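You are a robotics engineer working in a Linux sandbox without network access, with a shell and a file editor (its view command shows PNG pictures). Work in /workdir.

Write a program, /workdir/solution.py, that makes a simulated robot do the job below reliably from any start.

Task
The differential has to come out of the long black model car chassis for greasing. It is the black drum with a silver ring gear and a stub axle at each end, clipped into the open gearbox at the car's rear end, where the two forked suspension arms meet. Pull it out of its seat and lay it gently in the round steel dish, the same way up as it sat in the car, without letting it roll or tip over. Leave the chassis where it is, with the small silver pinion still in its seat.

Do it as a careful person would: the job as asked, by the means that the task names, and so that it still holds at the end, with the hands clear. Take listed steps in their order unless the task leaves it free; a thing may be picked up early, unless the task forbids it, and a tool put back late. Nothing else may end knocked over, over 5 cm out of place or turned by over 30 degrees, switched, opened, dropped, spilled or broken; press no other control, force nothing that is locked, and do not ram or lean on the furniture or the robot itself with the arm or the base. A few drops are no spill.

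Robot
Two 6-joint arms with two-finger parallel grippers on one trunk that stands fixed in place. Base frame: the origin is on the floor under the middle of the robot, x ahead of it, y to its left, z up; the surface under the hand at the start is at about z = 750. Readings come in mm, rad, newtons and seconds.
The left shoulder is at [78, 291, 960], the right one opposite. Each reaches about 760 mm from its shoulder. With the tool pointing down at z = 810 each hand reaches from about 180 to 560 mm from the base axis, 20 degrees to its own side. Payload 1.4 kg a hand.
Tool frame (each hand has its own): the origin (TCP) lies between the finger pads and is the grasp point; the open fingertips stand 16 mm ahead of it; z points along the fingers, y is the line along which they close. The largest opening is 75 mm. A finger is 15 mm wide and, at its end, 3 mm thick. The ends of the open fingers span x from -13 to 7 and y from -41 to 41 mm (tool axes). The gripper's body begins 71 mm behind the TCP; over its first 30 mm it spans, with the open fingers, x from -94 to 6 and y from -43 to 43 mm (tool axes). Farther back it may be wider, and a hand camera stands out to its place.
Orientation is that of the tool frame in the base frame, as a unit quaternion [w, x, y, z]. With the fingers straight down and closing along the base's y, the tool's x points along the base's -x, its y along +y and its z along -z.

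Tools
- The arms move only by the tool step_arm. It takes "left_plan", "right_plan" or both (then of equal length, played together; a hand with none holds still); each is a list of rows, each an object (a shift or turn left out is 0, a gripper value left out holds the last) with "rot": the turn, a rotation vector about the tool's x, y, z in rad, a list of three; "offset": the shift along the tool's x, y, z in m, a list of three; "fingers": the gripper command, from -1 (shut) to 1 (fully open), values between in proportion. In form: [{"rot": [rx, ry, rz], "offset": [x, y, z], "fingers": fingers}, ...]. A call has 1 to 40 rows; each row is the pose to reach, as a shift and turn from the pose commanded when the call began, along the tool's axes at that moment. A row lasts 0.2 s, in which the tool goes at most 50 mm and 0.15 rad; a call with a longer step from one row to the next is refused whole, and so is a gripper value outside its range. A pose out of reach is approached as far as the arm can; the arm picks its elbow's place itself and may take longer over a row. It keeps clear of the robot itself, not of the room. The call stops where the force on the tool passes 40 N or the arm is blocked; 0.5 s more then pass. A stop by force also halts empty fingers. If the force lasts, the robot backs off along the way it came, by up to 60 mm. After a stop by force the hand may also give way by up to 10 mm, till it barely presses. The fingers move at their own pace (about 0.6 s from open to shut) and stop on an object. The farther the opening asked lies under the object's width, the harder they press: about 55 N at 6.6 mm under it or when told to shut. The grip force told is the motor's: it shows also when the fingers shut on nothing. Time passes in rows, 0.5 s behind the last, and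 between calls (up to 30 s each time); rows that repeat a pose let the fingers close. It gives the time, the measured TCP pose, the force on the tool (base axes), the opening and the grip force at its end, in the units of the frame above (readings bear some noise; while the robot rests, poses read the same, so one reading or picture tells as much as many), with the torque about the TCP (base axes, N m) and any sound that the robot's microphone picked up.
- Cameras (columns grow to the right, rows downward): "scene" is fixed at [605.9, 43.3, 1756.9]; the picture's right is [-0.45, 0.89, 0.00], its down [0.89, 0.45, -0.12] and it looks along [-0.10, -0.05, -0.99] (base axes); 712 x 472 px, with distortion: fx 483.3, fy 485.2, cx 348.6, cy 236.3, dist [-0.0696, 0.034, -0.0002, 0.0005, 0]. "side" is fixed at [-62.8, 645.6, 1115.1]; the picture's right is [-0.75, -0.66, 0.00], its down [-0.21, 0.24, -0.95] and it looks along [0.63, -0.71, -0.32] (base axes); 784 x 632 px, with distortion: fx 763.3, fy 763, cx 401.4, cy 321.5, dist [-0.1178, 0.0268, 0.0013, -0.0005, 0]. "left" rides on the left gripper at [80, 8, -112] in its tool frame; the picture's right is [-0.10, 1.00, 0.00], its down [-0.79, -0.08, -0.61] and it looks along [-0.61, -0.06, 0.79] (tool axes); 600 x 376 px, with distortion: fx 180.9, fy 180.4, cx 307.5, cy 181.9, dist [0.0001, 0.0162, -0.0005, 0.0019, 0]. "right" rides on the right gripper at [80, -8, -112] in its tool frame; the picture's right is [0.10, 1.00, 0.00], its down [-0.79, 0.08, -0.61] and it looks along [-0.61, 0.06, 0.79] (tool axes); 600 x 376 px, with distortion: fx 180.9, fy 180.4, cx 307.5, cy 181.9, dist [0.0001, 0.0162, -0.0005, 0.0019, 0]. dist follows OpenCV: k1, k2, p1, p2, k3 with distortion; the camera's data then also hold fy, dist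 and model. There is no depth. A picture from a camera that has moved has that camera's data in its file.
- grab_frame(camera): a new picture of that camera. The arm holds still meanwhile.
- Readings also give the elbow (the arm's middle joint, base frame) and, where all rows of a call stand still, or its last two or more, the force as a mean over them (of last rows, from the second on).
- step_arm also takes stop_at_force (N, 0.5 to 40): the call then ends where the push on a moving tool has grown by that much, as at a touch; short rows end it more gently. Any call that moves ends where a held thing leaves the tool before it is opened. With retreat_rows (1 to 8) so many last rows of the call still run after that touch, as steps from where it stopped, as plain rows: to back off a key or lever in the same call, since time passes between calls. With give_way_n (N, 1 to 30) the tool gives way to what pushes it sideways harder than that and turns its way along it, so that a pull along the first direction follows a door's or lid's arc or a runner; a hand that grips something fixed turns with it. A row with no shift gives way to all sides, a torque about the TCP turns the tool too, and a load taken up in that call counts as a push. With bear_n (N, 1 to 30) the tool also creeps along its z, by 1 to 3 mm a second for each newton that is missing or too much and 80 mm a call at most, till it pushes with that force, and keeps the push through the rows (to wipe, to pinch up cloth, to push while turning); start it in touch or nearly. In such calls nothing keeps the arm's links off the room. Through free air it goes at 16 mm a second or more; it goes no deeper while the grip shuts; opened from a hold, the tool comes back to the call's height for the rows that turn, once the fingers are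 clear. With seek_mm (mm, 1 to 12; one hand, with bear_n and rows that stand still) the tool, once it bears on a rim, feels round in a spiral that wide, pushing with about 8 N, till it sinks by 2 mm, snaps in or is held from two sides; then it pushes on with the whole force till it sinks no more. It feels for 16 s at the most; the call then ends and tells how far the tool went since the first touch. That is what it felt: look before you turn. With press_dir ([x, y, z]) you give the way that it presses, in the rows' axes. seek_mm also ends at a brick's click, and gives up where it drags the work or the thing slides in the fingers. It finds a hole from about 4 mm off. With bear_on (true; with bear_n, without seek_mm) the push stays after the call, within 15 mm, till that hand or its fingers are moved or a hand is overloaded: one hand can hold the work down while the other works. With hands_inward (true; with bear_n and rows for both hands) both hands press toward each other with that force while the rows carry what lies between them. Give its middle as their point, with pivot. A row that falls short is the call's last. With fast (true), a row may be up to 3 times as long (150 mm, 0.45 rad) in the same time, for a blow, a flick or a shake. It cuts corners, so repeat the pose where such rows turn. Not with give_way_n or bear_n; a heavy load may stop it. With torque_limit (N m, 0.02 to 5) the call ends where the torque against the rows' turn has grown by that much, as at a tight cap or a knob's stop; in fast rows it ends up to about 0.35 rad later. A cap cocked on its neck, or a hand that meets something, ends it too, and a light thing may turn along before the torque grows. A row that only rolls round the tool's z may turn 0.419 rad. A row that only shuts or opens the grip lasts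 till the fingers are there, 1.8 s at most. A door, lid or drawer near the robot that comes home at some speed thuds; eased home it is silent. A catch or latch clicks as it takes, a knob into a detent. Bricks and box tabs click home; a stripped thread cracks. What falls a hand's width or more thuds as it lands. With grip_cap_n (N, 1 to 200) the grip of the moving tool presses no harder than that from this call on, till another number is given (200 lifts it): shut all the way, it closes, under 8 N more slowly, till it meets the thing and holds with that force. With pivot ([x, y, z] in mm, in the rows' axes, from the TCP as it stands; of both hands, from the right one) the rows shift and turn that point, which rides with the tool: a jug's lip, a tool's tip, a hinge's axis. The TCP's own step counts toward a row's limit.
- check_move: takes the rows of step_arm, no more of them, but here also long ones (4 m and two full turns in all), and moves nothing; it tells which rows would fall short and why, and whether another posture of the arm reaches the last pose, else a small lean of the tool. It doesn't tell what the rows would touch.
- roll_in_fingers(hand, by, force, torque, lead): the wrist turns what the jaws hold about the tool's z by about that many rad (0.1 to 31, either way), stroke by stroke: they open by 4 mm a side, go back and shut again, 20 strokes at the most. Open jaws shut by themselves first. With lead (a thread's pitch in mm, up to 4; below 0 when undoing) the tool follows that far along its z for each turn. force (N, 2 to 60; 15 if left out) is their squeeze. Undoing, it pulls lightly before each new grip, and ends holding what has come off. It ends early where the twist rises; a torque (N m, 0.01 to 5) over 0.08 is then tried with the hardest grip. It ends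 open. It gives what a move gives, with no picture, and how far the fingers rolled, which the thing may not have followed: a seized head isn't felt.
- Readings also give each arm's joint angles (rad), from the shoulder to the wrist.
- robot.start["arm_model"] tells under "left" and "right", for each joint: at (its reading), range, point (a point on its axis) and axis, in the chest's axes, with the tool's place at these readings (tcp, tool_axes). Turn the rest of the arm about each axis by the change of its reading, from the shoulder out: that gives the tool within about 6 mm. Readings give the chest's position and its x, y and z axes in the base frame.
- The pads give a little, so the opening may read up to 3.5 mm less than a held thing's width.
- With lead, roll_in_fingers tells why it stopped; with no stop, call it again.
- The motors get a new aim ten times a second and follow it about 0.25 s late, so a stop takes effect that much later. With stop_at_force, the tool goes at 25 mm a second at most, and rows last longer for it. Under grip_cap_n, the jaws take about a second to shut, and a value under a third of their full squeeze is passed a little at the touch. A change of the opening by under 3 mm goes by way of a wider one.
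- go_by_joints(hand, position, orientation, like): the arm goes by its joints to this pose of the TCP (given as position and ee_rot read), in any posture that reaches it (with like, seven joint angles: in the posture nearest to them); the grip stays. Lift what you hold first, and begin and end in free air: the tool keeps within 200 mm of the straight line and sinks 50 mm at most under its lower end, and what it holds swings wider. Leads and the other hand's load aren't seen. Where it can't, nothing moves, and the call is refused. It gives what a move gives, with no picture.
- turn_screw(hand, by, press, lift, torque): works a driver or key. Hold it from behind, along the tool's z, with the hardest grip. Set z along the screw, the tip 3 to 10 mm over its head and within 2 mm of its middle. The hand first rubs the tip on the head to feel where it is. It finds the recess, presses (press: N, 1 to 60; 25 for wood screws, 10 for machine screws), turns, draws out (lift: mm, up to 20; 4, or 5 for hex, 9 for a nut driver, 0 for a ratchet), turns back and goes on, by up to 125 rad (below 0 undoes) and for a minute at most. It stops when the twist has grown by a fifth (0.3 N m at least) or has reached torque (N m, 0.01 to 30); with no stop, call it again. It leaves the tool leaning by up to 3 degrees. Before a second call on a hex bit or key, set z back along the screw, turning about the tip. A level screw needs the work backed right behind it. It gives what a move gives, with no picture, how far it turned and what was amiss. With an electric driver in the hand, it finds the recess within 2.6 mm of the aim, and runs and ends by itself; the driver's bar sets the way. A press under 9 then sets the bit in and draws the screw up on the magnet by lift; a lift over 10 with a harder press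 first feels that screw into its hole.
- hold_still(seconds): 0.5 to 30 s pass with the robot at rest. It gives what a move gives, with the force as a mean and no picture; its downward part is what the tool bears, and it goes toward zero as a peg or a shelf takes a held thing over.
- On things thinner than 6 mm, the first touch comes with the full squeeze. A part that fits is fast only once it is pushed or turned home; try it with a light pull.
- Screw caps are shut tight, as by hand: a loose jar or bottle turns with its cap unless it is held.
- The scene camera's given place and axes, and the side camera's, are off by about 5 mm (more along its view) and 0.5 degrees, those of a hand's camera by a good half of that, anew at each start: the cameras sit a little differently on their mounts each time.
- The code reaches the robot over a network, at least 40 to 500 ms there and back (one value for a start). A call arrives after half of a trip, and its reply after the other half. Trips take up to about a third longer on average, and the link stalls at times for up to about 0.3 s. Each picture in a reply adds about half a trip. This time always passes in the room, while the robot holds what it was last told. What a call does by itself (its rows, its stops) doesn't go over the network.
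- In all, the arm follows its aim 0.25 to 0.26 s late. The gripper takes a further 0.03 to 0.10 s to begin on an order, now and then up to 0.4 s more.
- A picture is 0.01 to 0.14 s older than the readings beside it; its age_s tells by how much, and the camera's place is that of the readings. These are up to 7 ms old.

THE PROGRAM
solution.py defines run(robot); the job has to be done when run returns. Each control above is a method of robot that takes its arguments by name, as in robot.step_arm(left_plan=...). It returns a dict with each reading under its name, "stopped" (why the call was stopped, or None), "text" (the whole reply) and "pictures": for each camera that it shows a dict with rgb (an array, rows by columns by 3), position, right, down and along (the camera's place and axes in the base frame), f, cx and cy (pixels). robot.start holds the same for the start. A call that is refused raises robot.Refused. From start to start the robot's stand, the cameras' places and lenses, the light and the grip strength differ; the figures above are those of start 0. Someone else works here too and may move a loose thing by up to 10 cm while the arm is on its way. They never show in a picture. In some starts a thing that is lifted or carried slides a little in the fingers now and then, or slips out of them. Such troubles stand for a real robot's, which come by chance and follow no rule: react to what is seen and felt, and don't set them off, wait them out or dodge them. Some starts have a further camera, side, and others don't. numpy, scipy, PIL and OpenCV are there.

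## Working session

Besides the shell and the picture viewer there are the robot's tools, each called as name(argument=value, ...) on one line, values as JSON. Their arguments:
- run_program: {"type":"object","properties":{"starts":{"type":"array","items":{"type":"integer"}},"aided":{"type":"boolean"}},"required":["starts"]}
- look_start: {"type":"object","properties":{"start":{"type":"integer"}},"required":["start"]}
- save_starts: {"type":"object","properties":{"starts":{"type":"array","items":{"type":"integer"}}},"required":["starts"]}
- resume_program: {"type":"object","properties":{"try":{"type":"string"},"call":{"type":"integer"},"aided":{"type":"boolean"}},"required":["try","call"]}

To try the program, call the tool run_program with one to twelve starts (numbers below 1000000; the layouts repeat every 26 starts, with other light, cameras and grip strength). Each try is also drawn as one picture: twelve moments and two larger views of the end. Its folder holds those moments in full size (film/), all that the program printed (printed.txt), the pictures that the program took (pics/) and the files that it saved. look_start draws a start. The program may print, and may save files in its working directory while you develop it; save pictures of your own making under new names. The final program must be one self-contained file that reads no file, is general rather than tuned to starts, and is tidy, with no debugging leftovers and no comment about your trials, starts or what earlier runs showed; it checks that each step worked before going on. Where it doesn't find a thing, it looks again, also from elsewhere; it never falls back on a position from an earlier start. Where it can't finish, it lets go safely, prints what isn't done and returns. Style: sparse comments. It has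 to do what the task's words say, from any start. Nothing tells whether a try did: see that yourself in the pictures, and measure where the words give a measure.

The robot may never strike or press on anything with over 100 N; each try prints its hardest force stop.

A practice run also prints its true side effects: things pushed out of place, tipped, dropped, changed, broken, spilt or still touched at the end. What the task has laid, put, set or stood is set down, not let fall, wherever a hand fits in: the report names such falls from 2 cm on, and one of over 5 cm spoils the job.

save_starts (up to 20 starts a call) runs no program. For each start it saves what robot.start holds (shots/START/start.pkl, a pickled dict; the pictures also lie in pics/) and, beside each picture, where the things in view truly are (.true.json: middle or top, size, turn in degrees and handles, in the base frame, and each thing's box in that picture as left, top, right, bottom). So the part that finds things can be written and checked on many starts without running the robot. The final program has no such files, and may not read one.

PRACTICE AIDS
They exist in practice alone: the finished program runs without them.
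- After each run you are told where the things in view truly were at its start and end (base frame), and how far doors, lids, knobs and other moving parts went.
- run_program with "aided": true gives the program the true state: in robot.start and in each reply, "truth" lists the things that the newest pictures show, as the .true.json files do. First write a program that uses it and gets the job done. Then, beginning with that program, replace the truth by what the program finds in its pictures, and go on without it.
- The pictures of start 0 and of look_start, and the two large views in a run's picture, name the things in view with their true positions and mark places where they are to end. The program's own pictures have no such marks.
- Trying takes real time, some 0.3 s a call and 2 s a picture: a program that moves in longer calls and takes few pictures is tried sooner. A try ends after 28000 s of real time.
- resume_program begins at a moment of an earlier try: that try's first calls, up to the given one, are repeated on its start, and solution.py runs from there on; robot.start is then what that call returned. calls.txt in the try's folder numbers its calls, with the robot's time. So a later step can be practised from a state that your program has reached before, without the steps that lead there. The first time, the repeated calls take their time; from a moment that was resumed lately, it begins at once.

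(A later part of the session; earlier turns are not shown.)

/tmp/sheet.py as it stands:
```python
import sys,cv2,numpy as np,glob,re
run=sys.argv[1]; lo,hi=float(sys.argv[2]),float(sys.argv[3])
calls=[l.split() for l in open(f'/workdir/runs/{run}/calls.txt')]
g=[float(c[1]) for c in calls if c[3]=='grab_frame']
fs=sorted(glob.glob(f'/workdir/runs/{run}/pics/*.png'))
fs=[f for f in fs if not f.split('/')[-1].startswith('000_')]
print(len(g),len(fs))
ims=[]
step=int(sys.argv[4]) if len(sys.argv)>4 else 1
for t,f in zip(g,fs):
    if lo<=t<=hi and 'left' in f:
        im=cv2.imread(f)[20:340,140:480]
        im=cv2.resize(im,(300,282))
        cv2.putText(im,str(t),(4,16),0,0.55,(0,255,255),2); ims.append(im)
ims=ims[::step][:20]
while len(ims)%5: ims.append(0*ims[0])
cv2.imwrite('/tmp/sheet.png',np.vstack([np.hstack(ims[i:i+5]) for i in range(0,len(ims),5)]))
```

run_program(starts=[157,160,161,162,163,164,165,166], aided=true)

```text
start 157: the program ran to its end; ended at 239 s after 163 calls; force stops 0; side effects: none; picture: runs/057_start157/film.png
truly, at the start (base frame, mm): model car chassis middle [592.0, 20.0, 766.0], turned -90.0 degrees; steel parts dish middle [280.0, 200.0, 760.0], turned -90.0 degrees; right suspension arm middle [402.0, -29.0, 779.0], turned to -0.0 degrees (shut 0.0, open 22.0); steel washer middle [298.0, 222.0, 755.0], turned -90.0 degrees; steel washer middle [277.0, 226.0, 755.0], turned -50.0 degrees; differential middle [406.0, 22.0, 782.0], turned -90.0 degrees; crown gear middle [406.0, 25.0, 782.0], turned to -0.0 degrees (shut 0.0, open 360.0); left suspension arm middle [403.0, 67.0, 777.0], turned to -0.0 degrees (shut 0.0, open 22.0); pinion shaft middle [431.0, 21.0, 782.0], turned to -0.0 degrees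 (shut 0.0, open 360.0); pinion in its bearings middle [432.0, 21.0, 782.0], turned -90.0 degrees; drive shaft middle [478.0, -340.0, 753.0], turned -94.0 degrees; small screwdriver middle [486.0, 364.0, 758.0], turned 7.0 degrees; drive shaft middle [500.0, -340.0, 753.0], turned -84.0 degrees; 2 mm black hex key middle [550.0, 125.0, 751.0], turned -102.0 degrees; hub carrier middle [418.0, -414.0, 766.0], turned -70.0 degrees; 3 mm silver hex key middle [462.0, 409.0, 751.0], turned -10.0 degrees
truly, at the end (base frame, mm): model car chassis middle [591.0, 22.0, 766.0], turned -90.0 degrees; steel parts dish middle [279.0, 198.0, 760.0], turned -91.0 degrees; steel washer middle [276.0, 225.0, 755.0], turned -51.0 degrees; steel washer middle [297.0, 220.0, 755.0], turned -91.0 degrees; crown gear middle [283.0, 200.0, 769.0], turned to 2.6 degrees (shut 0.0, open 360.0); differential middle [280.0, 199.0, 768.0], turned -148.0 degrees; small screwdriver middle [486.0, 364.0, 758.0], turned 7.0 degrees; 3 mm silver hex key middle [462.0, 409.0, 751.0], turned -10.0 degrees; right suspension arm middle [401.0, -27.0, 779.0], turned to -0.0 degrees (shut 0.0, open 22.0); drive shaft middle [478.0, -340.0, 753.0], turned -94.0 degrees; hub carrier middle [418.0, -414.0, 766.0], turned -70.0 degrees; pinion shaft middle [430.0, 23.0, 782.0], turned to 10.1 degrees (shut 0.0, open 360.0); pinion in its bearings middle [431.0, 23.0, 782.0], turned -90.0 degrees; drive shaft middle [500.0, -340.0, 753.0], turned -84.0 degrees; white cap middle [560.0, 311.0, 758.0], turned 39.0 degrees; left suspension arm middle [402.0, 69.0, 777.0], turned to -0.0 degrees (shut 0.0, open 22.0)
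truly, parts that move: right suspension arm turns from 0 (shut) to 22 (open) degrees: -0 at the start, -0 to -0 on the way, -0 at the end; crown gear turns from 0 (shut) to 360 (open) degrees: -0 at the start, -0.5 to 2.6 on the way, 2.6 at the end; left suspension arm turns from 0 (shut) to 22 (open) degrees: -0 at the start, -0 to -0 on the way, -0 at the end; pinion shaft turns from 0 (shut) to 360 (open) degrees: -0 at the start, -0 to 10.1 on the way, 10.1 at the end
Trying again, as the left arm forced drop.
The differential lies in the dish.

start 160: the program ran to its end; ended at 658 s after 455 calls; force stops 0; side effects: differential tipped; steel washer was pushed out of place; picture: runs/057_start160/film.png
truly, at the start (base frame, mm): model car chassis middle [592.0, 20.0, 766.0], turned -90.0 degrees; steel parts dish middle [280.0, 200.0, 760.0], turned -90.0 degrees; left suspension arm middle [403.0, 67.0, 777.0], turned to -0.0 degrees (shut 0.0, open 22.0); steel washer middle [298.0, 222.0, 755.0], turned -90.0 degrees; crown gear middle [406.0, 25.0, 782.0], turned to -0.0 degrees (shut 0.0, open 360.0); differential middle [406.0, 22.0, 782.0], turned -90.0 degrees; steel washer middle [277.0, 226.0, 755.0], turned -50.0 degrees; pinion shaft middle [431.0, 21.0, 782.0], turned to -0.0 degrees (shut 0.0, open 360.0); pinion in its bearings middle [432.0, 21.0, 782.0], turned -90.0 degrees; right suspension arm middle [402.0, -29.0, 779.0], turned to -0.0 degrees (shut 0.0, open 22.0); 2 mm black hex key middle [550.0, 125.0, 751.0], turned -102.0 degrees; small screwdriver middle [486.0, 364.0, 758.0], turned 7.0 degrees; white cap middle [560.0, 311.0, 758.0], turned 39.0 degrees; thread lock tube middle [579.0, 288.0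, 756.0], turned 39.0 degrees; 3 mm silver hex key middle [462.0, 409.0, 751.0], turned -10.0 degrees; drive cup middle [654.0, 182.0, 756.0], turned 47.0 degrees
truly, at the end (base frame, mm): model car chassis middle [592.0, 19.0, 766.0], turned -90.0 degrees; steel parts dish middle [290.0, 210.0, 760.0], turned -91.0 degrees; crown gear middle [300.0, 209.0, 769.0], turned to 3.6 degrees (shut 0.0, open 360.0); differential middle [298.0, 208.0, 768.0], turned -147.0 degrees; steel washer middle [254.0, 201.0, 755.0], turned -80.0 degrees; steel washer middle [258.0, 190.0, 755.0], turned -95.0 degrees; small screwdriver middle [486.0, 364.0, 758.0], turned 7.0 degrees; 3 mm silver hex key middle [462.0, 409.0, 751.0], turned -10.0 degrees; right suspension arm middle [402.0, -30.0, 779.0], turned to -0.0 degrees (shut 0.0, open 22.0); wheel nut middle [415.0, -415.0, 780.0], turned -70.0 degrees; drive shaft middle [478.0, -340.0, 753.0], turned -94.0 degrees; hub carrier middle [418.0, -414.0, 766.0], turned -70.0 degrees; pinion shaft middle [431.0, 20.0, 782.0], turned to 0.2 degrees (shut 0.0, open 360.0); pinion in its bearings middle [432.0, 20.0, 782.0], turned -90.0 degrees; drive shaft middle [500.0, -340.0, 753.0], turned -84.0 degrees; white cap middle [560.0, 311.0, 758.0], turned 39.0 degrees
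truly, parts that move: left suspension arm turns from 0 (shut) to 22 (open) degrees: -0 at the start, -0 to -0 on the way, -0 at the end; crown gear turns from 0 (shut) to 360 (open) degrees: -0 at the start, -0 to 3.6 on the way, 3.6 at the end; pinion shaft turns from 0 (shut) to 360 (open) degrees: -0 at the start, -0 to 0.3 on the way, 0.2 at the end; right suspension arm turns from 0 (shut) to 22 (open) degrees: -0 at the start, -0 to -0 on the way, -0 at the end
Trying again, as the left arm forced drop.
Trying again, as the left arm stopped in row 11 (left hand): the held thing left the tool.
The differential lies in the dish.

start 161: the program ran to its end; ended at 267 s after 201 calls; force stops 0; side effects: differential tipped; picture: runs/057_start161/film.png
truly, at the start (base frame, mm): model car chassis middle [642.0, 20.0, 766.0], turned -90.0 degrees; steel parts dish middle [330.0, 200.0, 760.0], turned -90.0 degrees; steel washer middle [348.0, 222.0, 755.0], turned -90.0 degrees; steel washer middle [327.0, 226.0, 755.0], turned -50.0 degrees; right suspension arm middle [452.0, -29.0, 779.0], turned to -0.0 degrees (shut 0.0, open 22.0); left suspension arm middle [453.0, 67.0, 777.0], turned to -0.0 degrees (shut 0.0, open 22.0); crown gear middle [456.0, 25.0, 782.0], turned to -0.0 degrees (shut 0.0, open 360.0); differential middle [456.0, 22.0, 782.0], turned -90.0 degrees; pinion shaft middle [481.0, 21.0, 782.0], turned to -0.0 degrees (shut 0.0, open 360.0); pinion in its bearings middle [482.0, 21.0, 782.0], turned -90.0 degrees; small screwdriver middle [536.0, 364.0, 758.0], turned 7.0 degrees; drive shaft middle [528.0, -340.0, 753.0], turned -94.0 degrees; wheel nut middle [465.0, -415.0, 780.0], turned -70.0 degrees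; 2 mm black hex key middle [600.0, 125.0, 751.0], turned -102.0 degrees; drive shaft middle [550.0, -340.0, 753.0], turned -84.0 degrees; 3 mm silver hex key middle [512.0, 409.0, 751.0], turned -10.0 degrees
truly, at the end (base frame, mm): model car chassis middle [642.0, 20.0, 766.0], turned -90.0 degrees; steel parts dish middle [330.0, 200.0, 760.0], turned -90.0 degrees; steel washer middle [327.0, 226.0, 755.0], turned -50.0 degrees; crown gear middle [331.0, 203.0, 769.0], turned to 2.4 degrees (shut 0.0, open 360.0); steel washer middle [348.0, 222.0, 755.0], turned -90.0 degrees; differential middle [331.0, 200.0, 768.0], turned -88.0 degrees; small screwdriver middle [536.0, 364.0, 758.0], turned 7.0 degrees; 3 mm silver hex key middle [512.0, 409.0, 751.0], turned -10.0 degrees; right suspension arm middle [452.0, -29.0, 779.0], turned to -0.0 degrees (shut 0.0, open 22.0); wheel nut middle [465.0, -415.0, 780.0], turned -70.0 degrees; hub carrier middle [468.0, -414.0, 766.0], turned -70.0 degrees; drive shaft middle [528.0, -340.0, 753.0], turned -94.0 degrees; pinion shaft middle [481.0, 21.0, 782.0], turned to -0.8 degrees (shut 0.0, open 360.0); pinion in its bearings middle [482.0, 21.0, 782.0], turned -90.0 degrees; left suspension arm middle [453.0, 67.0, 777.0], turned to -0.0 degrees (shut 0.0, open 22.0); drive shaft middle [550.0, -340.0, 753.0], turned -84.0 degrees
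truly, parts that move: right suspension arm turns from 0 (shut) to 22 (open) degrees: -0 at the start, -0 to -0 on the way, -0 at the end; left suspension arm turns from 0 (shut) to 22 (open) degrees: -0 at the start, -0 to -0 on the way, -0 at the end; crown gear turns from 0 (shut) to 360 (open) degrees: -0 at the start, -0.3 to 2.4 on the way, 2.4 at the end; pinion shaft turns from 0 (shut) to 360 (open) degrees: -0 at the start, -0.8 to 0.2 on the way, -0.8 at the end; parts scale tare button slides from 0 (shut) to 2 (open) mm: -0 at the start, -0 to -0 on the way, -0 at the end
Trying again, as the left arm forced drop.
The differential lies in the dish.

start 162: the program ran to its end; ended at 193 s after 147 calls; force stops 0; side effects: none; picture: runs/057_start162/film.png
truly, at the start (base frame, mm): model car chassis middle [642.0, 70.0, 766.0], turned -90.0 degrees; steel parts dish middle [330.0, 250.0, 760.0], turned -90.0 degrees; right suspension arm middle [452.0, 21.0, 779.0], turned to -0.0 degrees (shut 0.0, open 22.0); steel washer middle [327.0, 276.0, 755.0], turned -50.0 degrees; steel washer middle [348.0, 272.0, 755.0], turned -90.0 degrees; differential middle [456.0, 72.0, 782.0], turned -90.0 degrees; crown gear middle [456.0, 75.0, 782.0], turned to -0.0 degrees (shut 0.0, open 360.0); pinion shaft middle [481.0, 71.0, 782.0], turned to -0.0 degrees (shut 0.0, open 360.0); pinion in its bearings middle [482.0, 71.0, 782.0], turned -90.0 degrees; left suspension arm middle [453.0, 117.0, 777.0], turned to -0.0 degrees (shut 0.0, open 22.0); small screwdriver middle [536.0, 414.0, 758.0], turned 7.0 degrees; drive shaft middle [528.0, -290.0, 753.0], turned -94.0 degrees; 2 mm black hex key middle [600.0, 175.0, 751.0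], turned -102.0 degrees; drive shaft middle [550.0, -290.0, 753.0], turned -84.0 degrees; hub carrier middle [468.0, -364.0, 766.0], turned -70.0 degrees; 3 mm silver hex key middle [512.0, 459.0, 751.0], turned -10.0 degrees
truly, at the end (base frame, mm): model car chassis middle [642.0, 69.0, 766.0], turned -90.0 degrees; steel parts dish middle [330.0, 250.0, 760.0], turned -90.0 degrees; steel washer middle [327.0, 276.0, 755.0], turned -50.0 degrees; crown gear middle [333.0, 253.0, 769.0], turned to 0.9 degrees (shut 0.0, open 360.0); differential middle [333.0, 250.0, 768.0], turned -88.0 degrees; steel washer middle [348.0, 272.0, 755.0], turned -90.0 degrees; small screwdriver middle [536.0, 414.0, 758.0], turned 7.0 degrees; 3 mm silver hex key middle [512.0, 459.0, 751.0], turned -10.0 degrees; hub carrier middle [468.0, -364.0, 766.0], turned -70.0 degrees; left suspension arm middle [452.0, 116.0, 777.0], turned to -0.0 degrees (shut 0.0, open 22.0); right suspension arm middle [451.0, 20.0, 779.0], turned to -0.0 degrees (shut 0.0, open 22.0); drive shaft middle [528.0, -290.0, 753.0], turned -94.0 degrees; hub carrier middle [467.0, -412.0, 766.0], turned -120.0 degrees; drive shaft middle [550.0, -290.0, 753.0], turned -84.0 degrees; pinion shaft middle [481.0, 70.0, 782.0], turned to 0.4 degrees (shut 0.0, open 360.0); pinion in its bearings middle [482.0, 70.0, 782.0], turned -90.0 degrees
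truly, parts that move: right suspension arm turns from 0 (shut) to 22 (open) degrees: -0 at the start, -0 to -0 on the way, -0 at the end; crown gear turns from 0 (shut) to 360 (open) degrees: -0 at the start, -0.2 to 3.7 on the way, 0.9 at the end; pinion shaft turns from 0 (shut) to 360 (open) degrees: -0 at the start, -0 to 0.5 on the way, 0.4 at the end; left suspension arm turns from 0 (shut) to 22 (open) degrees: -0 at the start, -0 to -0 on the way, -0 at the end
Trying again, as the left arm forced drop.
The differential lies in the dish.

start 163: the program ran to its end; ended at 310 s after 279 calls; force stops 0; side effects: none; picture: runs/057_start163/film.png
truly, at the start (base frame, mm): model car chassis middle [592.0, 20.0, 766.0], turned -90.0 degrees; steel parts dish middle [280.0, 200.0, 760.0], turned -90.0 degrees; left suspension arm middle [403.0, 67.0, 777.0], turned to -0.0 degrees (shut 0.0, open 22.0); crown gear middle [406.0, 25.0, 782.0], turned to -0.0 degrees (shut 0.0, open 360.0); differential middle [406.0, 22.0, 782.0], turned -90.0 degrees; steel washer middle [298.0, 222.0, 755.0], turned -90.0 degrees; steel washer middle [277.0, 226.0, 755.0], turned -50.0 degrees; pinion shaft middle [431.0, 21.0, 782.0], turned to -0.0 degrees (shut 0.0, open 360.0); pinion in its bearings middle [432.0, 21.0, 782.0], turned -90.0 degrees; right suspension arm middle [402.0, -29.0, 779.0], turned to -0.0 degrees (shut 0.0, open 22.0); 2 mm black hex key middle [550.0, 125.0, 751.0], turned -102.0 degrees; small screwdriver middle [486.0, 364.0, 758.0], turned 7.0 degrees; drive shaft middle [478.0, -340.0, 753.0], turned -94.0 degrees; drive shaft middle [500.0, -340.0, 753.0], turned -84.0 degrees; white cap middle [560.0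, 311.0, 758.0], turned 39.0 degrees; hub carrier middle [418.0, -414.0, 766.0], turned -70.0 degrees
truly, at the end (base frame, mm): model car chassis middle [592.0, 21.0, 766.0], turned -90.0 degrees; steel parts dish middle [280.0, 201.0, 760.0], turned -89.0 degrees; steel washer middle [277.0, 226.0, 755.0], turned -49.0 degrees; steel washer middle [298.0, 223.0, 755.0], turned -89.0 degrees; differential middle [278.0, 199.0, 768.0], turned 55.0 degrees; crown gear middle [277.0, 196.0, 769.0], turned to 0.1 degrees (shut 0.0, open 360.0); small screwdriver middle [486.0, 364.0, 758.0], turned 7.0 degrees; 3 mm silver hex key middle [462.0, 409.0, 751.0], turned -10.0 degrees; right suspension arm middle [401.0, -27.0, 779.0], turned to -0.0 degrees (shut 0.0, open 22.0); drive shaft middle [478.0, -340.0, 753.0], turned -94.0 degrees; hub carrier middle [418.0, -414.0, 766.0], turned -70.0 degrees; drive shaft middle [500.0, -340.0, 753.0], turned -84.0 degrees; pinion shaft middle [431.0, 23.0, 782.0], turned to 4.4 degrees (shut 0.0, open 360.0); pinion in its bearings middle [432.0, 23.0, 782.0], turned -90.0 degrees; white cap middle [560.0, 311.0, 758.0], turned 39.0 degrees; left suspension arm middle [403.0, 69.0, 777.0], turned to -0.0 degrees (shut 0.0, open 22.0)
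truly, parts that move: left suspension arm turns from 0 (shut) to 22 (open) degrees: -0 at the start, -0 to -0 on the way, -0 at the end; crown gear turns from 0 (shut) to 360 (open) degrees: -0 at the start, -0.5 to 0.1 on the way, 0.1 at the end; pinion shaft turns from 0 (shut) to 360 (open) degrees: -0 at the start, -0.3 to 4.4 on the way, 4.4 at the end; right suspension arm turns from 0 (shut) to 22 (open) degrees: -0 at the start, -0 to -0 on the way, -0 at the end; parts scale tare button slides from 0 (shut) to 2 (open) mm: -0 at the start, -0 to -0 on the way, -0 at the end
Trying again, as the left arm forced drop.
Trying again, as the differential lies out of reach.
Trying again, as the differential lies out of reach.
Trying again, as the differential lies out of reach.
Trying again, as the differential lies out of reach.
The differential lies in the dish.

start 164: the program ran to its end; ended at 338 s after 200 calls; force stops 0; side effects: none; picture: runs/057_start164/film.png
truly, at the start (base frame, mm): model car chassis middle [642.0, 20.0, 766.0], turned -90.0 degrees; steel parts dish middle [330.0, 200.0, 760.0], turned -90.0 degrees; steel washer middle [348.0, 222.0, 755.0], turned -90.0 degrees; steel washer middle [327.0, 226.0, 755.0], turned -50.0 degrees; left suspension arm middle [453.0, 67.0, 777.0], turned to -0.0 degrees (shut 0.0, open 22.0); right suspension arm middle [452.0, -28.0, 779.0], turned to -0.0 degrees (shut 0.0, open 22.0); crown gear middle [456.0, 25.0, 782.0], turned to -0.0 degrees (shut 0.0, open 360.0); differential middle [456.0, 22.0, 782.0], turned -90.0 degrees; pinion shaft middle [481.0, 21.0, 782.0], turned to -0.0 degrees (shut 0.0, open 360.0); pinion in its bearings middle [482.0,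 21.0, 782.0], turned -90.0 degrees; small screwdriver middle [535.0, 364.0, 758.0], turned 7.0 degrees; 2 mm black hex key middle [600.0, 125.0, 751.0], turned -102.0 degrees; 3 mm silver hex key middle [512.0, 409.0, 751.0], turned -10.0 degrees; white cap middle [610.0, 311.0, 758.0], turned 39.0 degrees; thread lock tube middle [629.0, 288.0, 756.0], turned 39.0 degrees; drive shaft middle [528.0, -340.0, 753.0], turned -94.0 degrees
truly, at the end (base frame, mm): model car chassis middle [642.0, 19.0, 766.0], turned -90.0 degrees; steel parts dish middle [330.0, 200.0, 760.0], turned -90.0 degrees; steel washer middle [327.0, 226.0, 755.0], turned -50.0 degrees; crown gear middle [333.0, 204.0, 769.0], turned to 2.8 degrees (shut 0.0, open 360.0); differential middle [333.0, 201.0, 768.0], turned -91.0 degrees; small screwdriver middle [535.0, 364.0, 758.0], turned 7.0 degrees; 3 mm silver hex key middle [512.0, 409.0, 751.0], turned -10.0 degrees; right suspension arm middle [451.0, -29.0, 779.0], turned to -0.0 degrees (shut 0.0, open 22.0); wheel nut middle [465.0, -415.0, 780.0], turned -70.0 degrees; hub carrier middle [468.0, -414.0, 766.0], turned -70.0 degrees; drive shaft middle [528.0, -340.0, 753.0], turned -94.0 degrees; pinion shaft middle [481.0, 20.0, 782.0], turned to -0.1 degrees (shut 0.0, open 360.0); pinion in its bearings middle [482.0, 20.0, 782.0], turned -90.0 degrees; left suspension arm middle [452.0, 67.0, 777.0], turned to -0.0 degrees (shut 0.0, open 22.0); drive shaft middle [550.0, -340.0, 753.0], turned -84.0 degrees; white cap middle [610.0, 311.0, 758.0], turned 39.0 degrees
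truly, parts that move: left suspension arm turns from 0 (shut) to 22 (open) degrees: -0 at the start, -0 to -0 on the way, -0 at the end; right suspension arm turns from 0 (shut) to 22 (open) degrees: -0 at the start, -0 to -0 on the way, -0 at the end; crown gear turns from 0 (shut) to 360 (open) degrees: -0 at the start, -0 to 2.8 on the way, 2.8 at the end; pinion shaft turns from 0 (shut) to 360 (open) degrees: -0 at the start, -0.1 to 0.1 on the way, -0.1 at the end; parts scale tare button slides from 0 (shut) to 2 (open) mm: -0 at the start, -0 to -0 on the way, -0 at the end
Trying again, as the left arm forced drop.
The differential lies in the dish.

start 165: the program ran to its end; ended at 463 s after 316 calls; force stops 0; side effects: differential tipped; picture: runs/057_start165/film.png
truly, at the start (base frame, mm): model car chassis middle [642.0, 70.0, 766.0], turned -90.0 degrees; steel parts dish middle [330.0, 250.0, 760.0], turned -90.0 degrees; right suspension arm middle [452.0, 22.0, 779.0], turned to -0.0 degrees (shut 0.0, open 22.0); crown gear middle [456.0, 75.0, 782.0], turned to -0.0 degrees (shut 0.0, open 360.0); steel washer middle [327.0, 276.0, 755.0], turned -50.0 degrees; steel washer middle [348.0, 272.0, 755.0], turned -90.0 degrees; pinion shaft middle [481.0, 71.0, 782.0], turned to -0.0 degrees (shut 0.0, open 360.0); pinion in its bearings middle [482.0, 71.0, 782.0], turned -90.0 degrees; left suspension arm middle [453.0, 117.0, 777.0], turned to -0.0 degrees (shut 0.0, open 22.0); drive shaft middle [528.0, -290.0, 753.0], turned -94.0 degrees; drive shaft middle [550.0, -290.0, 753.0], turned -84.0 degrees; hub carrier middle [468.0, -364.0, 766.0], turned -70.0 degrees; hub carrier middle [467.0, -411.0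, 766.0], turned -120.0 degrees; 2 mm black hex key middle [600.0, 175.0, 751.0], turned -102.0 degrees; small screwdriver middle [535.0, 414.0, 758.0], turned 7.0 degrees; model rear wing middle [640.0, -300.0, 781.0], turned -6.0 degrees
truly, at the end (base frame, mm): model car chassis middle [641.0, 70.0, 766.0], turned -90.0 degrees; steel parts dish middle [330.0, 250.0, 760.0], turned -90.0 degrees; crown gear middle [332.0, 254.0, 769.0], turned to -2.6 degrees (shut 0.0, open 360.0); steel washer middle [327.0, 276.0, 755.0], turned -50.0 degrees; differential middle [332.0, 251.0, 768.0], turned -87.0 degrees; steel washer middle [348.0, 272.0, 755.0], turned -90.0 degrees; small screwdriver middle [535.0, 414.0, 758.0], turned 7.0 degrees; 3 mm silver hex key middle [512.0, 459.0, 751.0], turned -10.0 degrees; left suspension arm middle [452.0, 116.0, 777.0], turned to -0.0 degrees (shut 0.0, open 22.0); hub carrier middle [468.0, -364.0, 766.0], turned -70.0 degrees; right suspension arm middle [451.0, 21.0, 779.0], turned to -0.0 degrees (shut 0.0, open 22.0); drive shaft middle [528.0, -290.0, 753.0], turned -94.0 degrees; hub carrier middle [467.0, -411.0, 766.0], turned -120.0 degrees; drive shaft middle [550.0, -290.0, 753.0], turned -84.0 degrees; pinion shaft middle [481.0, 70.0, 782.0], turned to 4.4 degrees (shut 0.0, open 360.0); pinion in its bearings middle [482.0, 70.0, 782.0], turned -90.0 degrees
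truly, parts that move: right suspension arm turns from 0 (shut) to 22 (open) degrees: -0 at the start, -0 to -0 on the way, -0 at the end; crown gear turns from 0 (shut) to 360 (open) degrees: -0 at the start, -3 to 1.2 on the way, -2.6 at the end; pinion shaft turns from 0 (shut) to 360 (open) degrees: -0 at the start, -0 to 4.4 on the way, 4.4 at the end; left suspension arm turns from 0 (shut) to 22 (open) degrees: -0 at the start, -0 to -0 on the way, -0 at the end
Trying again, as the left arm forced drop.
Trying again, as the left arm stopped in row 19 (left hand): the held thing left the tool.
Trying again, as the left arm stopped in row 9 (left hand): the held thing left the tool.
The differential lies in the dish.

start 166: the program ran to its end; ended at 197 s after 154 calls; force stops 0; side effects: none; picture: runs/057_start166/film.png
truly, at the start (base frame, mm): model car chassis middle [592.0, 20.0, 766.0], turned -90.0 degrees; steel parts dish middle [280.0, 200.0, 760.0], turned -90.0 degrees; steel washer middle [298.0, 222.0, 755.0], turned -90.0 degrees; steel washer middle [277.0, 226.0, 755.0], turned -50.0 degrees; left suspension arm middle [403.0, 67.0, 777.0], turned to -0.0 degrees (shut 0.0, open 22.0); crown gear middle [406.0, 25.0, 782.0], turned to -0.0 degrees (shut 0.0, open 360.0); differential middle [406.0, 22.0, 782.0], turned -90.0 degrees; right suspension arm middle [402.0, -29.0, 779.0], turned to -0.0 degrees (shut 0.0, open 22.0); pinion shaft middle [431.0, 21.0, 782.0], turned to -0.0 degrees (shut 0.0, open 360.0); pinion in its bearings middle [432.0, 21.0, 782.0], turned -90.0 degrees; 2 mm black hex key middle [550.0, 125.0, 751.0], turned -102.0 degrees; small screwdriver middle [486.0, 364.0,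 758.0], turned 7.0 degrees; 3 mm silver hex key middle [462.0, 409.0, 751.0], turned -10.0 degrees; white cap middle [560.0, 311.0, 758.0], turned 39.0 degrees; thread lock tube middle [579.0, 288.0, 756.0], turned 39.0 degrees; drive cup middle [654.0, 182.0, 756.0], turned 47.0 degrees
truly, at the end (base frame, mm): model car chassis middle [592.0, 20.0, 766.0], turned -90.0 degrees; steel parts dish middle [280.0, 200.0, 760.0], turned -90.0 degrees; steel washer middle [278.0, 226.0, 755.0], turned -50.0 degrees; steel washer middle [299.0, 222.0, 755.0], turned -90.0 degrees; crown gear middle [285.0, 199.0, 769.0], turned to 5.7 degrees (shut 0.0, open 360.0); differential middle [283.0, 198.0, 768.0], turned -149.0 degrees; small screwdriver middle [486.0, 364.0, 758.0], turned 7.0 degrees; 3 mm silver hex key middle [462.0, 409.0, 751.0], turned -10.0 degrees; right suspension arm middle [402.0, -29.0, 779.0], turned to -0.0 degrees (shut 0.0, open 22.0); drive shaft middle [478.0, -340.0, 753.0], turned -94.0 degrees; pinion shaft middle [431.0, 21.0, 782.0], turned to 0.4 degrees (shut 0.0, open 360.0); pinion in its bearings middle [432.0, 21.0, 782.0], turned -90.0 degrees; hub carrier middle [418.0, -414.0, 766.0], turned -70.0 degrees; white cap middle [560.0, 311.0, 758.0], turned 39.0 degrees; drive shaft middle [500.0, -340.0, 753.0], turned -84.0 degrees; left suspension arm middle [403.0, 67.0, 777.0], turned to -0.0 degrees (shut 0.0, open 22.0)
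truly, parts that move: left suspension arm turns from 0 (shut) to 22 (open) degrees: -0 at the start, -0 to -0 on the way, -0 at the end; crown gear turns from 0 (shut) to 360 (open) degrees: -0 at the start, -0 to 5.7 on the way, 5.7 at the end; right suspension arm turns from 0 (shut) to 22 (open) degrees: -0 at the start, -0 to -0 on the way, -0 at the end; pinion shaft turns from 0 (shut) to 360 (open) degrees: -0 at the start, -0 to 0.5 on the way, 0.4 at the end
Trying again, as the left arm forced drop.
The differential lies in the dish.
```

```bash
cd /workdir/dev; for s in 160 161 165; do echo == $s; grep "TROUBLE\|PERCH\|fetch\|ROLL\| end \|slid \|clasped\|rest \|DROP" /workdir/runs/057_start$s/notes.txt | sed 's/the left arm stopped in //; s/(left hand): the held thing left the tool/slip/; s/TROUBLE /!/; s/TRUE //; s/yaw/y/; s/rise/ri/' | cut -c1-140; done; grep -h "TROUBLE\|fetch" /workdir/runs/057_start163/notes.txt | cut -c1-120
```

```text
== 160
80.6 DROP at 15 of 22 
84.7 !the left arm forced drop [281 119 764] y -66 ri 16 roll 70
103.2 rest [13.4, -8.5, -64.7, 280.3, 104.8, 772.1] rolled 64.29 59.24 [281 119 764] y -65 ri 17 roll 70
103.2 fetch 0 [2, 4, 11, 6, 9, 10] [  0. -79.  -6.] 
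125.2 clasped 26.0 [281 119 764] y -65 ri 17 roll 70
132.3 !row 11 slip [257 185 768] y 33 ri 16 roll 39
146.0 rest [9.2, 2.6, 32.0, 262.0, 172.5, 766.4] rolled -200.98 -145.15 [257 185 768] y 33 ri 16 roll 39
146.0 fetch 0 [-1, 1, 4, -2, -2, -6] [-23. -15.  -7.] 
166.4 clasped 23.1 [253 187 776] y 26 ri 8 roll 38
215.2 rest [13.2, 0.3, 2.9, 360.9, 284.2, 766.0] rolled -5.96 -143.06 [358 284 764] y 2 ri 16 roll 18
229.8 ROLL -99.06 False [358 284 764] y 2 ri 16 roll 18
249.3 clasped 61.3 [358 282 764] y 2 ri 16 roll 18
292.3 rest [14.6, -0.0, -0.3, 368.8, 284.1, 766.4] rolled 2.56 -47.73 [367 284 764] y 0 ri 16 roll 69
306.9 ROLL -48.73 False [367 284 764] y 0 ri 16 roll 69
324.0 clasped 61.5 [366 281 764] y -1 ri 16 roll 71
365.8 rest [13.2, 0.4, 3.1, 362.5, 282.9, 766.5] rolled -5.95 -8.24 [361 283 764] y 3 ri 16 roll 109
380.6 ROLL -34.24 False [361 283 764] y 3 ri 16 roll 109
399.4 clasped 61.1 [361 281 764] y 3 ri 16 roll 109
435.3 rest [12.9, 0.5, 4.4, 366.8, 283.4, 766.3] rolled -10.33 -12.71 [364 283 764] y 4 ri 16 roll 125
449.6 ROLL -32.71 False [364 283 764] y 4 ri 16 roll 125
469.3 clasped 61.3 [366 282 764] y 4 ri 16 roll 128
506.6 rest [13.5, -0.2, -1.7, 371.0, 283.6, 766.5] rolled 6.64 4.06 [369 284 764] y 0 ri 17 roll 160
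521.3 ROLL -31.94 False [369 284 764] y 0 ri 17 roll 160
537.8 clasped 61.3 [369 282 764] y -1 ri 17 roll 160
573.4 rest [12.8, 0.4, 3.2, 364.5, 282.8, 766.0] rolled -6.44 -8.95 [362 283 764] y 4 ri 16 roll 178
587.3 ROLL -3.95 True [362 283 764] y 4 ri 16 roll 178
606.7 clasped 61.5 [362 281 764] y 4 ri 16 roll 178
649.5 rest [13.8, -7.8, -58.6, 298.6, 200.0, 779.0] rolled 0.35 -4.42 [297 208 768] y -56 ri 16 roll -179
657.3 end (np.float64(4.0), np.True_) [297 208 768] y -56 ri 16 roll -179
== 161
66.4 DROP at 5 of 22 
68.4 !the left arm forced drop [342   6 765] y 164 ri 12 roll 33
83.4 rest [10.8, 20.5, 123.0, 312.2, 31.3, 769.5] rolled -273.26 88.21 [316  28 764] y 123 ri 16 roll -179
83.4 fetch 0 [12, 10, 11, 10, 9, 10] [ -15. -173.   -3.] 
97.8 clasped 32.2 [316  28 764] y 123 ri 17 roll -179
139.0 rest [13.3, 0.0, 0.1, 368.2, 329.6, 765.1] rolled -0.34 79.6 [370 331 764] y 1 ri 16 roll 160
150.6 ROLL 86.6 True [370 331 764] y 1 ri 16 roll 160
165.0 clasped 61.5 [370 331 764] y 1 ri 16 roll 160
198.1 rest [14.5, 0.1, 0.6, 379.6, 334.7, 766.5] rolled 0.33 36.43 [383 336 764] y 0 ri 16 roll 110
210.1 ROLL 36.43 False [383 336 764] y 0 ri 16 roll 110
228.5 clasped 61.5 [383 337 764] y 0 ri 16 roll 110
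261.6 rest [14.5, -0.2, -1.3, 327.3, 199.9, 769.2] rolled 5.47 7.15 [331 200 768] y 2 ri 17 roll 68
267.2 end (np.float64(0.0), np.True_) [331 200 768] y 2 ri 17 roll 68
== 165
76.9 DROP at 12 of 21 
80.4 !the left arm forced drop [342 175 766] y -1 ri 20 roll 0
97.3 rest [18.6, -0.3, -1.9, 342.4, 168.6, 771.2] rolled 1.81 -0.64 [342 175 766] y -1 ri 20 roll 0
97.3 fetch 0 [12, 10, 11, -1, 9, -13] [  9. -75.  -2.] 
120.8 clasped 32.2 [341 175 766] y 0 ri 20 roll 5
123.4 slid [345 158 766] y 0 ri 20 roll 4
132.0 !row 19 slip [309 365 764] y -25 ri 16 roll 29
144.8 rest [16.4, -3.2, -21.7, 307.5, 368.5, 766.8] rolled -141.01 -142.45 [306 366 764] y -22 ri 16 roll 16
144.8 fetch 0 [12, 10, 11, 10, 9, 10] [-24. 129.  -8.] 
168.6 clasped 32.2 [307 366 764] y -22 ri 16 roll 17
205.1 rest [14.7, 0.1, 1.1, 379.2, 353.9, 765.6] rolled -2.36 -136.33 [379 353 764] y 2 ri 16 roll 18
219.3 ROLL -162.33 True [379 353 764] y 2 ri 16 roll 18
235.6 clasped 61.4 [380 352 764] y 2 ri 16 roll 18
241.5 !row 9 slip [376 344 764] y 0 ri 16 roll 36
256.4 rest [14.9, -0.1, -0.9, 377.3, 343.7, 768.5] rolled 26.68 -134.28 [376 344 764] y 0 ri 16 roll 36
259.5 rest [14.8, -0.1, -0.6, 375.3, 346.0, 767.9] rolled -0.65 -134.92 [376 344 764] y 0 ri 16 roll 36
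273.7 ROLL -145.92 True [376 344 764] y 0 ri 16 roll 36
290.0 clasped 61.4 [376 342 764] y 0 ri 16 roll 37
321.8 rest [15.0, -0.1, -0.5, 381.9, 353.3, 766.8] rolled 2.0 -95.79 [382 351 764] y 0 ri 16 roll 89
336.1 ROLL -95.79 False [382 351 764] y 0 ri 16 roll 89
352.7 clasped 61.0 [382 351 764] y 0 ri 16 roll 89
389.3 rest [14.1, -1.0, -8.1, 383.0, 355.8, 766.9] rolled 22.07 -24.76 [383 354 764] y -6 ri 16 roll 161
403.4 ROLL -24.76 False [383 354 764] y -6 ri 16 roll 161
421.5 clasped 61.4 [384 353 764] y -6 ri 15 roll 162
456.3 rest [14.2, 0.1, 0.8, 333.2, 246.3, 772.3] rolled -3.51 -5.48 [332 251 768] y 3 ri 16 roll 179
462.4 end (np.float64(0.0), np.True_) [332 251 768] y 3 ri 16 roll 179
68.0 TROUBLE the left arm forced drop TRUE [253  96 765] yaw -155 rise 17 roll -126
84.5 fetch 0 [12, 10, 11, 10, 9, 10] [-71. -79.  -4.] 
84.5 TROUBLE the differential lies out of reach TRUE [211 122 764] yaw 155 rise 17 roll 67
99.3 fetch 1 [12, 10, 11, 10, 9, 10] [-66. -79.  -9.] 
99.3 TROUBLE the differential lies out of reach TRUE [211 122 764] yaw 155 rise 17 roll 67
114.0 fetch 2 [12, 10, 11, 10, 9, 10] [-71. -79.  -4.] 
114.0 TROUBLE the differential lies out of reach TRUE [211 122 764] yaw 155 rise 17 roll 67
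128.5 fetch 3 [12, 10, 11, 10, 9, 10] [-65. -79.  -9.] 
128.5 TROUBLE the differential lies out of reach TRUE [211 122 764] yaw 155 rise 17 roll 67
143.0 fetch 4 [12, 10, 11, 10, 9, 10] [-68. -79.  -7.] 
```

```bash
cd /workdir/dev; grep -h -A1 "ROLL" /workdir/runs/057_start161/notes.txt | cut -c1-150; awk '$1>139 && $1<151' /workdir/runs/057_start161/notes.txt | cut -c1-120; echo; grep -h -A1 "ROLL" /workdir/runs/05[3-7]_start*/notes.txt | grep -v "^--" | paste - - | sed 's/np.int64//g; s/TRUE \[[^]]*\]//; s/rise [0-9]*//' | awk '{$1="";print}' | cut -c1-150 | grep True; python3 /tmp/sheet.py 057_start161 139 151
```

```text
150.6 ROLL 86.6 True TRUE [370 331 764] yaw 1 rise 16 roll 160
150.6 sights [(-90, -1), (-101, 1), (-114, 0), (-123, -3), (-132, -4), (-140, 42)] 
--
210.1 ROLL 36.43 False TRUE [383 336 764] yaw 0 rise 16 roll 110
210.1 sights [(-48, -2), (-60, -2), (-72, -1), (-81, -4), (-90, -2), (-98, 1)] 
141.1 diff 0.73 [-0.4, 0.2, 0.7, -0.8, -0.8, 4.4] rise 12 
143.1 diff 0.8 [-0.0, 0.0, 0.2, 0.0, 1.6, -0.8] rise 12 
145.0 diff 0.81 [0.1, -0.1, -0.5, 0.3, -0.7, -2.7] rise 12 
146.9 diff 0.79 [0.1, -0.3, -1.2, -0.2, -0.6, -2.8] rise 13 
148.8 diff 0.78 [-0.4, -0.3, -1.5, 1.1, -0.9, -2.7] rise 12 
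150.6 diff 0.79 [0.7, -0.0, -0.0, 0.3, -0.4, -1.0] rise 13 
150.6 ROLL 86.6 True TRUE [370 331 764] yaw 1 rise 16 roll 160
150.6 sights [(-90, -1), (-101, 1), (-114, 0), (-123, -3), (-132, -4), (-140, 42)] 
150.6 plan grip [13.6, 15.7, -0.4, 371.6, 326.6, 768.7] 

 ROLL 18.52 True yaw 0 roll 19 381.6 sights [(-8, 0), (-19, -3), (-32, 75), (-43, 62), (-52, -1), (-60, 3)]
 ROLL -4.75 True yaw 0 roll 0 376.6 sights [(-5, 0), (-17, -1), (-29, -1), (-41, -4), (-50, 59), (-59, 70)]
 ROLL -3.47 True yaw -1 roll -179 710.7 sights [(-13, 1), (-23, 0), (-36, -2), (-47, -4), (-56, 79), (-65, 75)]
 ROLL -0.12 True yaw 1 roll 0 328.4 sights [(-9, 1), (-19, 2), (-30, -3), (-40, 2), (-49, 55), (-57, 74)]
 ROLL -1.62 True yaw -2 roll -4 414.2 sights [(-10, -1), (-22, 1), (-33, -4), (-44, 6), (-53, 72), (-61, 64)]
 ROLL 51.89 True yaw -6 roll 51 589.2 sights [(-29, 46), (-39, -5), (-51, -3), (-61, -1), (-70, -4), (-78, -1)]
 ROLL -3.02 True yaw 0 roll 0 261.3 sights [(-23, -2), (-33, -1), (-46, -1), (-56, 12), (-65, 77), (-73, 73)]
 ROLL 16.03 True yaw 0 roll -160 366.3 sights [(-12, 0), (-23, -1), (-35, 54), (-46, 59), (-55, 0), (-63, 2)]
 ROLL 3.65 True yaw 1 roll 0 405.5 sights [(-32, -1), (-43, -3), (-54, 0), (-64, 72), (-71, 67), (-78, 22)]
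 ROLL 22.48 True yaw -2 roll 19 154.6 sights [(-16, -6), (-25, -4), (-36, 79), (-45, 55), (-54, 2), (-61, 3)]
 ROLL 22.44 True yaw 5 roll 17 258.1 sights [(-37, -1), (-47, -7), (-59, 89), (-69, 50), (-76, -1), (-84, -2)]
 ROLL 24.17 True yaw 2 roll 18 305.3 sights [(-18, -2), (-28, 18), (-39, 79), (-48, 12), (-56, 0), (-63, 0)]
 ROLL 3.86 True yaw -2 roll -179 567.6 sights [(-22, 1), (-33, 1), (-45, -1), (-54, 43), (-62, 71), (-70, 58)]
 ROLL 25.48 True yaw 0 roll -161 278.2 sights [(-87, 2), (-97, 17), (-110, 70), (-120, 0), (-128, -3), (-136, -1)]
 ROLL -176.67 True yaw 0 roll 179 648.7 sights [(22, 0), (13, 0), (2, -2), (-8, 2), (-16, 70), (-24, 82)]
 ROLL 22.89 True yaw 1 roll 19 150.4 sights [(-8, -4), (-18, 9), (-30, 73), (-40, 22), (-47, 2), (-55, 3)]
 ROLL -2.43 True yaw 1 roll 179 349.3 sights [(-25, -1), (-35, 0), (-48, 1), (-58, 6), (-67, 71), (-75, 57)]
 ROLL -2.71 True yaw -3 roll 1 410.6 sights [(-23, 1), (-34, -1), (-46, -3), (-55, -2), (-64, 55), (-73, 53)]
 ROLL -2.3 True yaw -7 roll -2 550.3 sights [(-7, -1), (-17, 1), (-30, -2), (-40, 3), (-49, 61), (-59, 57)]
 ROLL 39.42 True yaw -1 roll 36 408.5 sights [(-42, 69), (-53, 68), (-65, -1), (-75, 0), (-84, 0), (-91, 0)]
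 ROLL 21.56 True yaw -3 roll 15 338.8 sights [(-101, -1), (-113, 9), (-125, 79), (-135, 24), (-143, 2), (-151, 1)]
 ROLL -2.99 True yaw 0 roll 0 358.9 sights [(-20, 2), (-31, -1), (-43, -4), (-53, 4), (-62, 65), (-71, 66)]
 ROLL 24.32 True yaw -13 roll 25 615.5 sights [(14, 0), (3, 21), (-9, 72), (-20, -4), (-29, 3), (-38, 4)]
 ROLL 37.93 True yaw -2 roll -139 198.8 sights [(-104, 42), (-114, 53), (-126, 0), (-135, -1), (-144, -1), (-152, 1)]
 ROLL 35.56 True yaw -3 roll -142 242.3 sights [(-64, 0), (-76, 79), (-88, -1), (-100, -4), (-109, -3), (-119, -1)]
 ROLL 19.56 True yaw -1 roll 19 847.9 sights [(-18, 0), (-29, -4), (-41, 71), (-52, 57), (-60, -2), (-69, 0)]
 ROLL 13.55 True yaw 0 roll 14 319.9 sights [(-42, 2), (-51, 0), (-64, 29), (-73, 82), (-82, 8), (-91, 1)]
 ROLL 31.8 True yaw 0 roll 36 270.9 sights [(12, -4), (1, 78), (-12, -4), (-23, -3), (-33, -5), (-42, -3)]
 ROLL -0.68 True yaw -6 roll -2 176.6 sights [(-38, 1), (-48, -2), (-60, -3), (-70, -4), (-78, 58), (-86, 81)]
 ROLL -3.95 True yaw 4 roll 178 587.3 sights [(0, 1), (-11, 0), (-24, 0), (-36, 3), (-45, 75), (-55, 68)]
 ROLL 86.6 True yaw 1 roll 160 150.6 sights [(-90, -1), (-101, 1), (-114, 0), (-123, -3), (-132, -4), (-140, 42)]
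 ROLL -1.46 True yaw 0 roll 0 142.1 sights [(-11, 1), (-23, -2), (-34, -2), (-44, 1), (-53, 66), (-61, 87)]
 ROLL 67.55 True yaw 178 roll 69 207.2 sights [(19, 69), (30, 52), (41, -1), (52, 0), (60, 1), (67, 1)]
 ROLL 17.42 True yaw -1 roll 19 267.9 sights [(-39, 0), (-50, -3), (-62, 36), (-72, 67), (-81, -1), (-89, 0)]
 ROLL -162.33 True yaw 2 roll 18 219.3 sights [(127, -1), (117, -5), (103, 72), (92, 63), (84, -3), (75, 0)]
 ROLL -145.92 True yaw 0 roll 36 273.7 sights [(126, -6), (115, 85), (103, 6), (92, -2), (83, 0), (74, -2)]
 ROLL -1.54 True yaw -1 roll 0 145.8 sights [(-5, 0), (-15, 1), (-27, -4), (-38, 0), (-46, 80), (-54, 61)]
60 60
```

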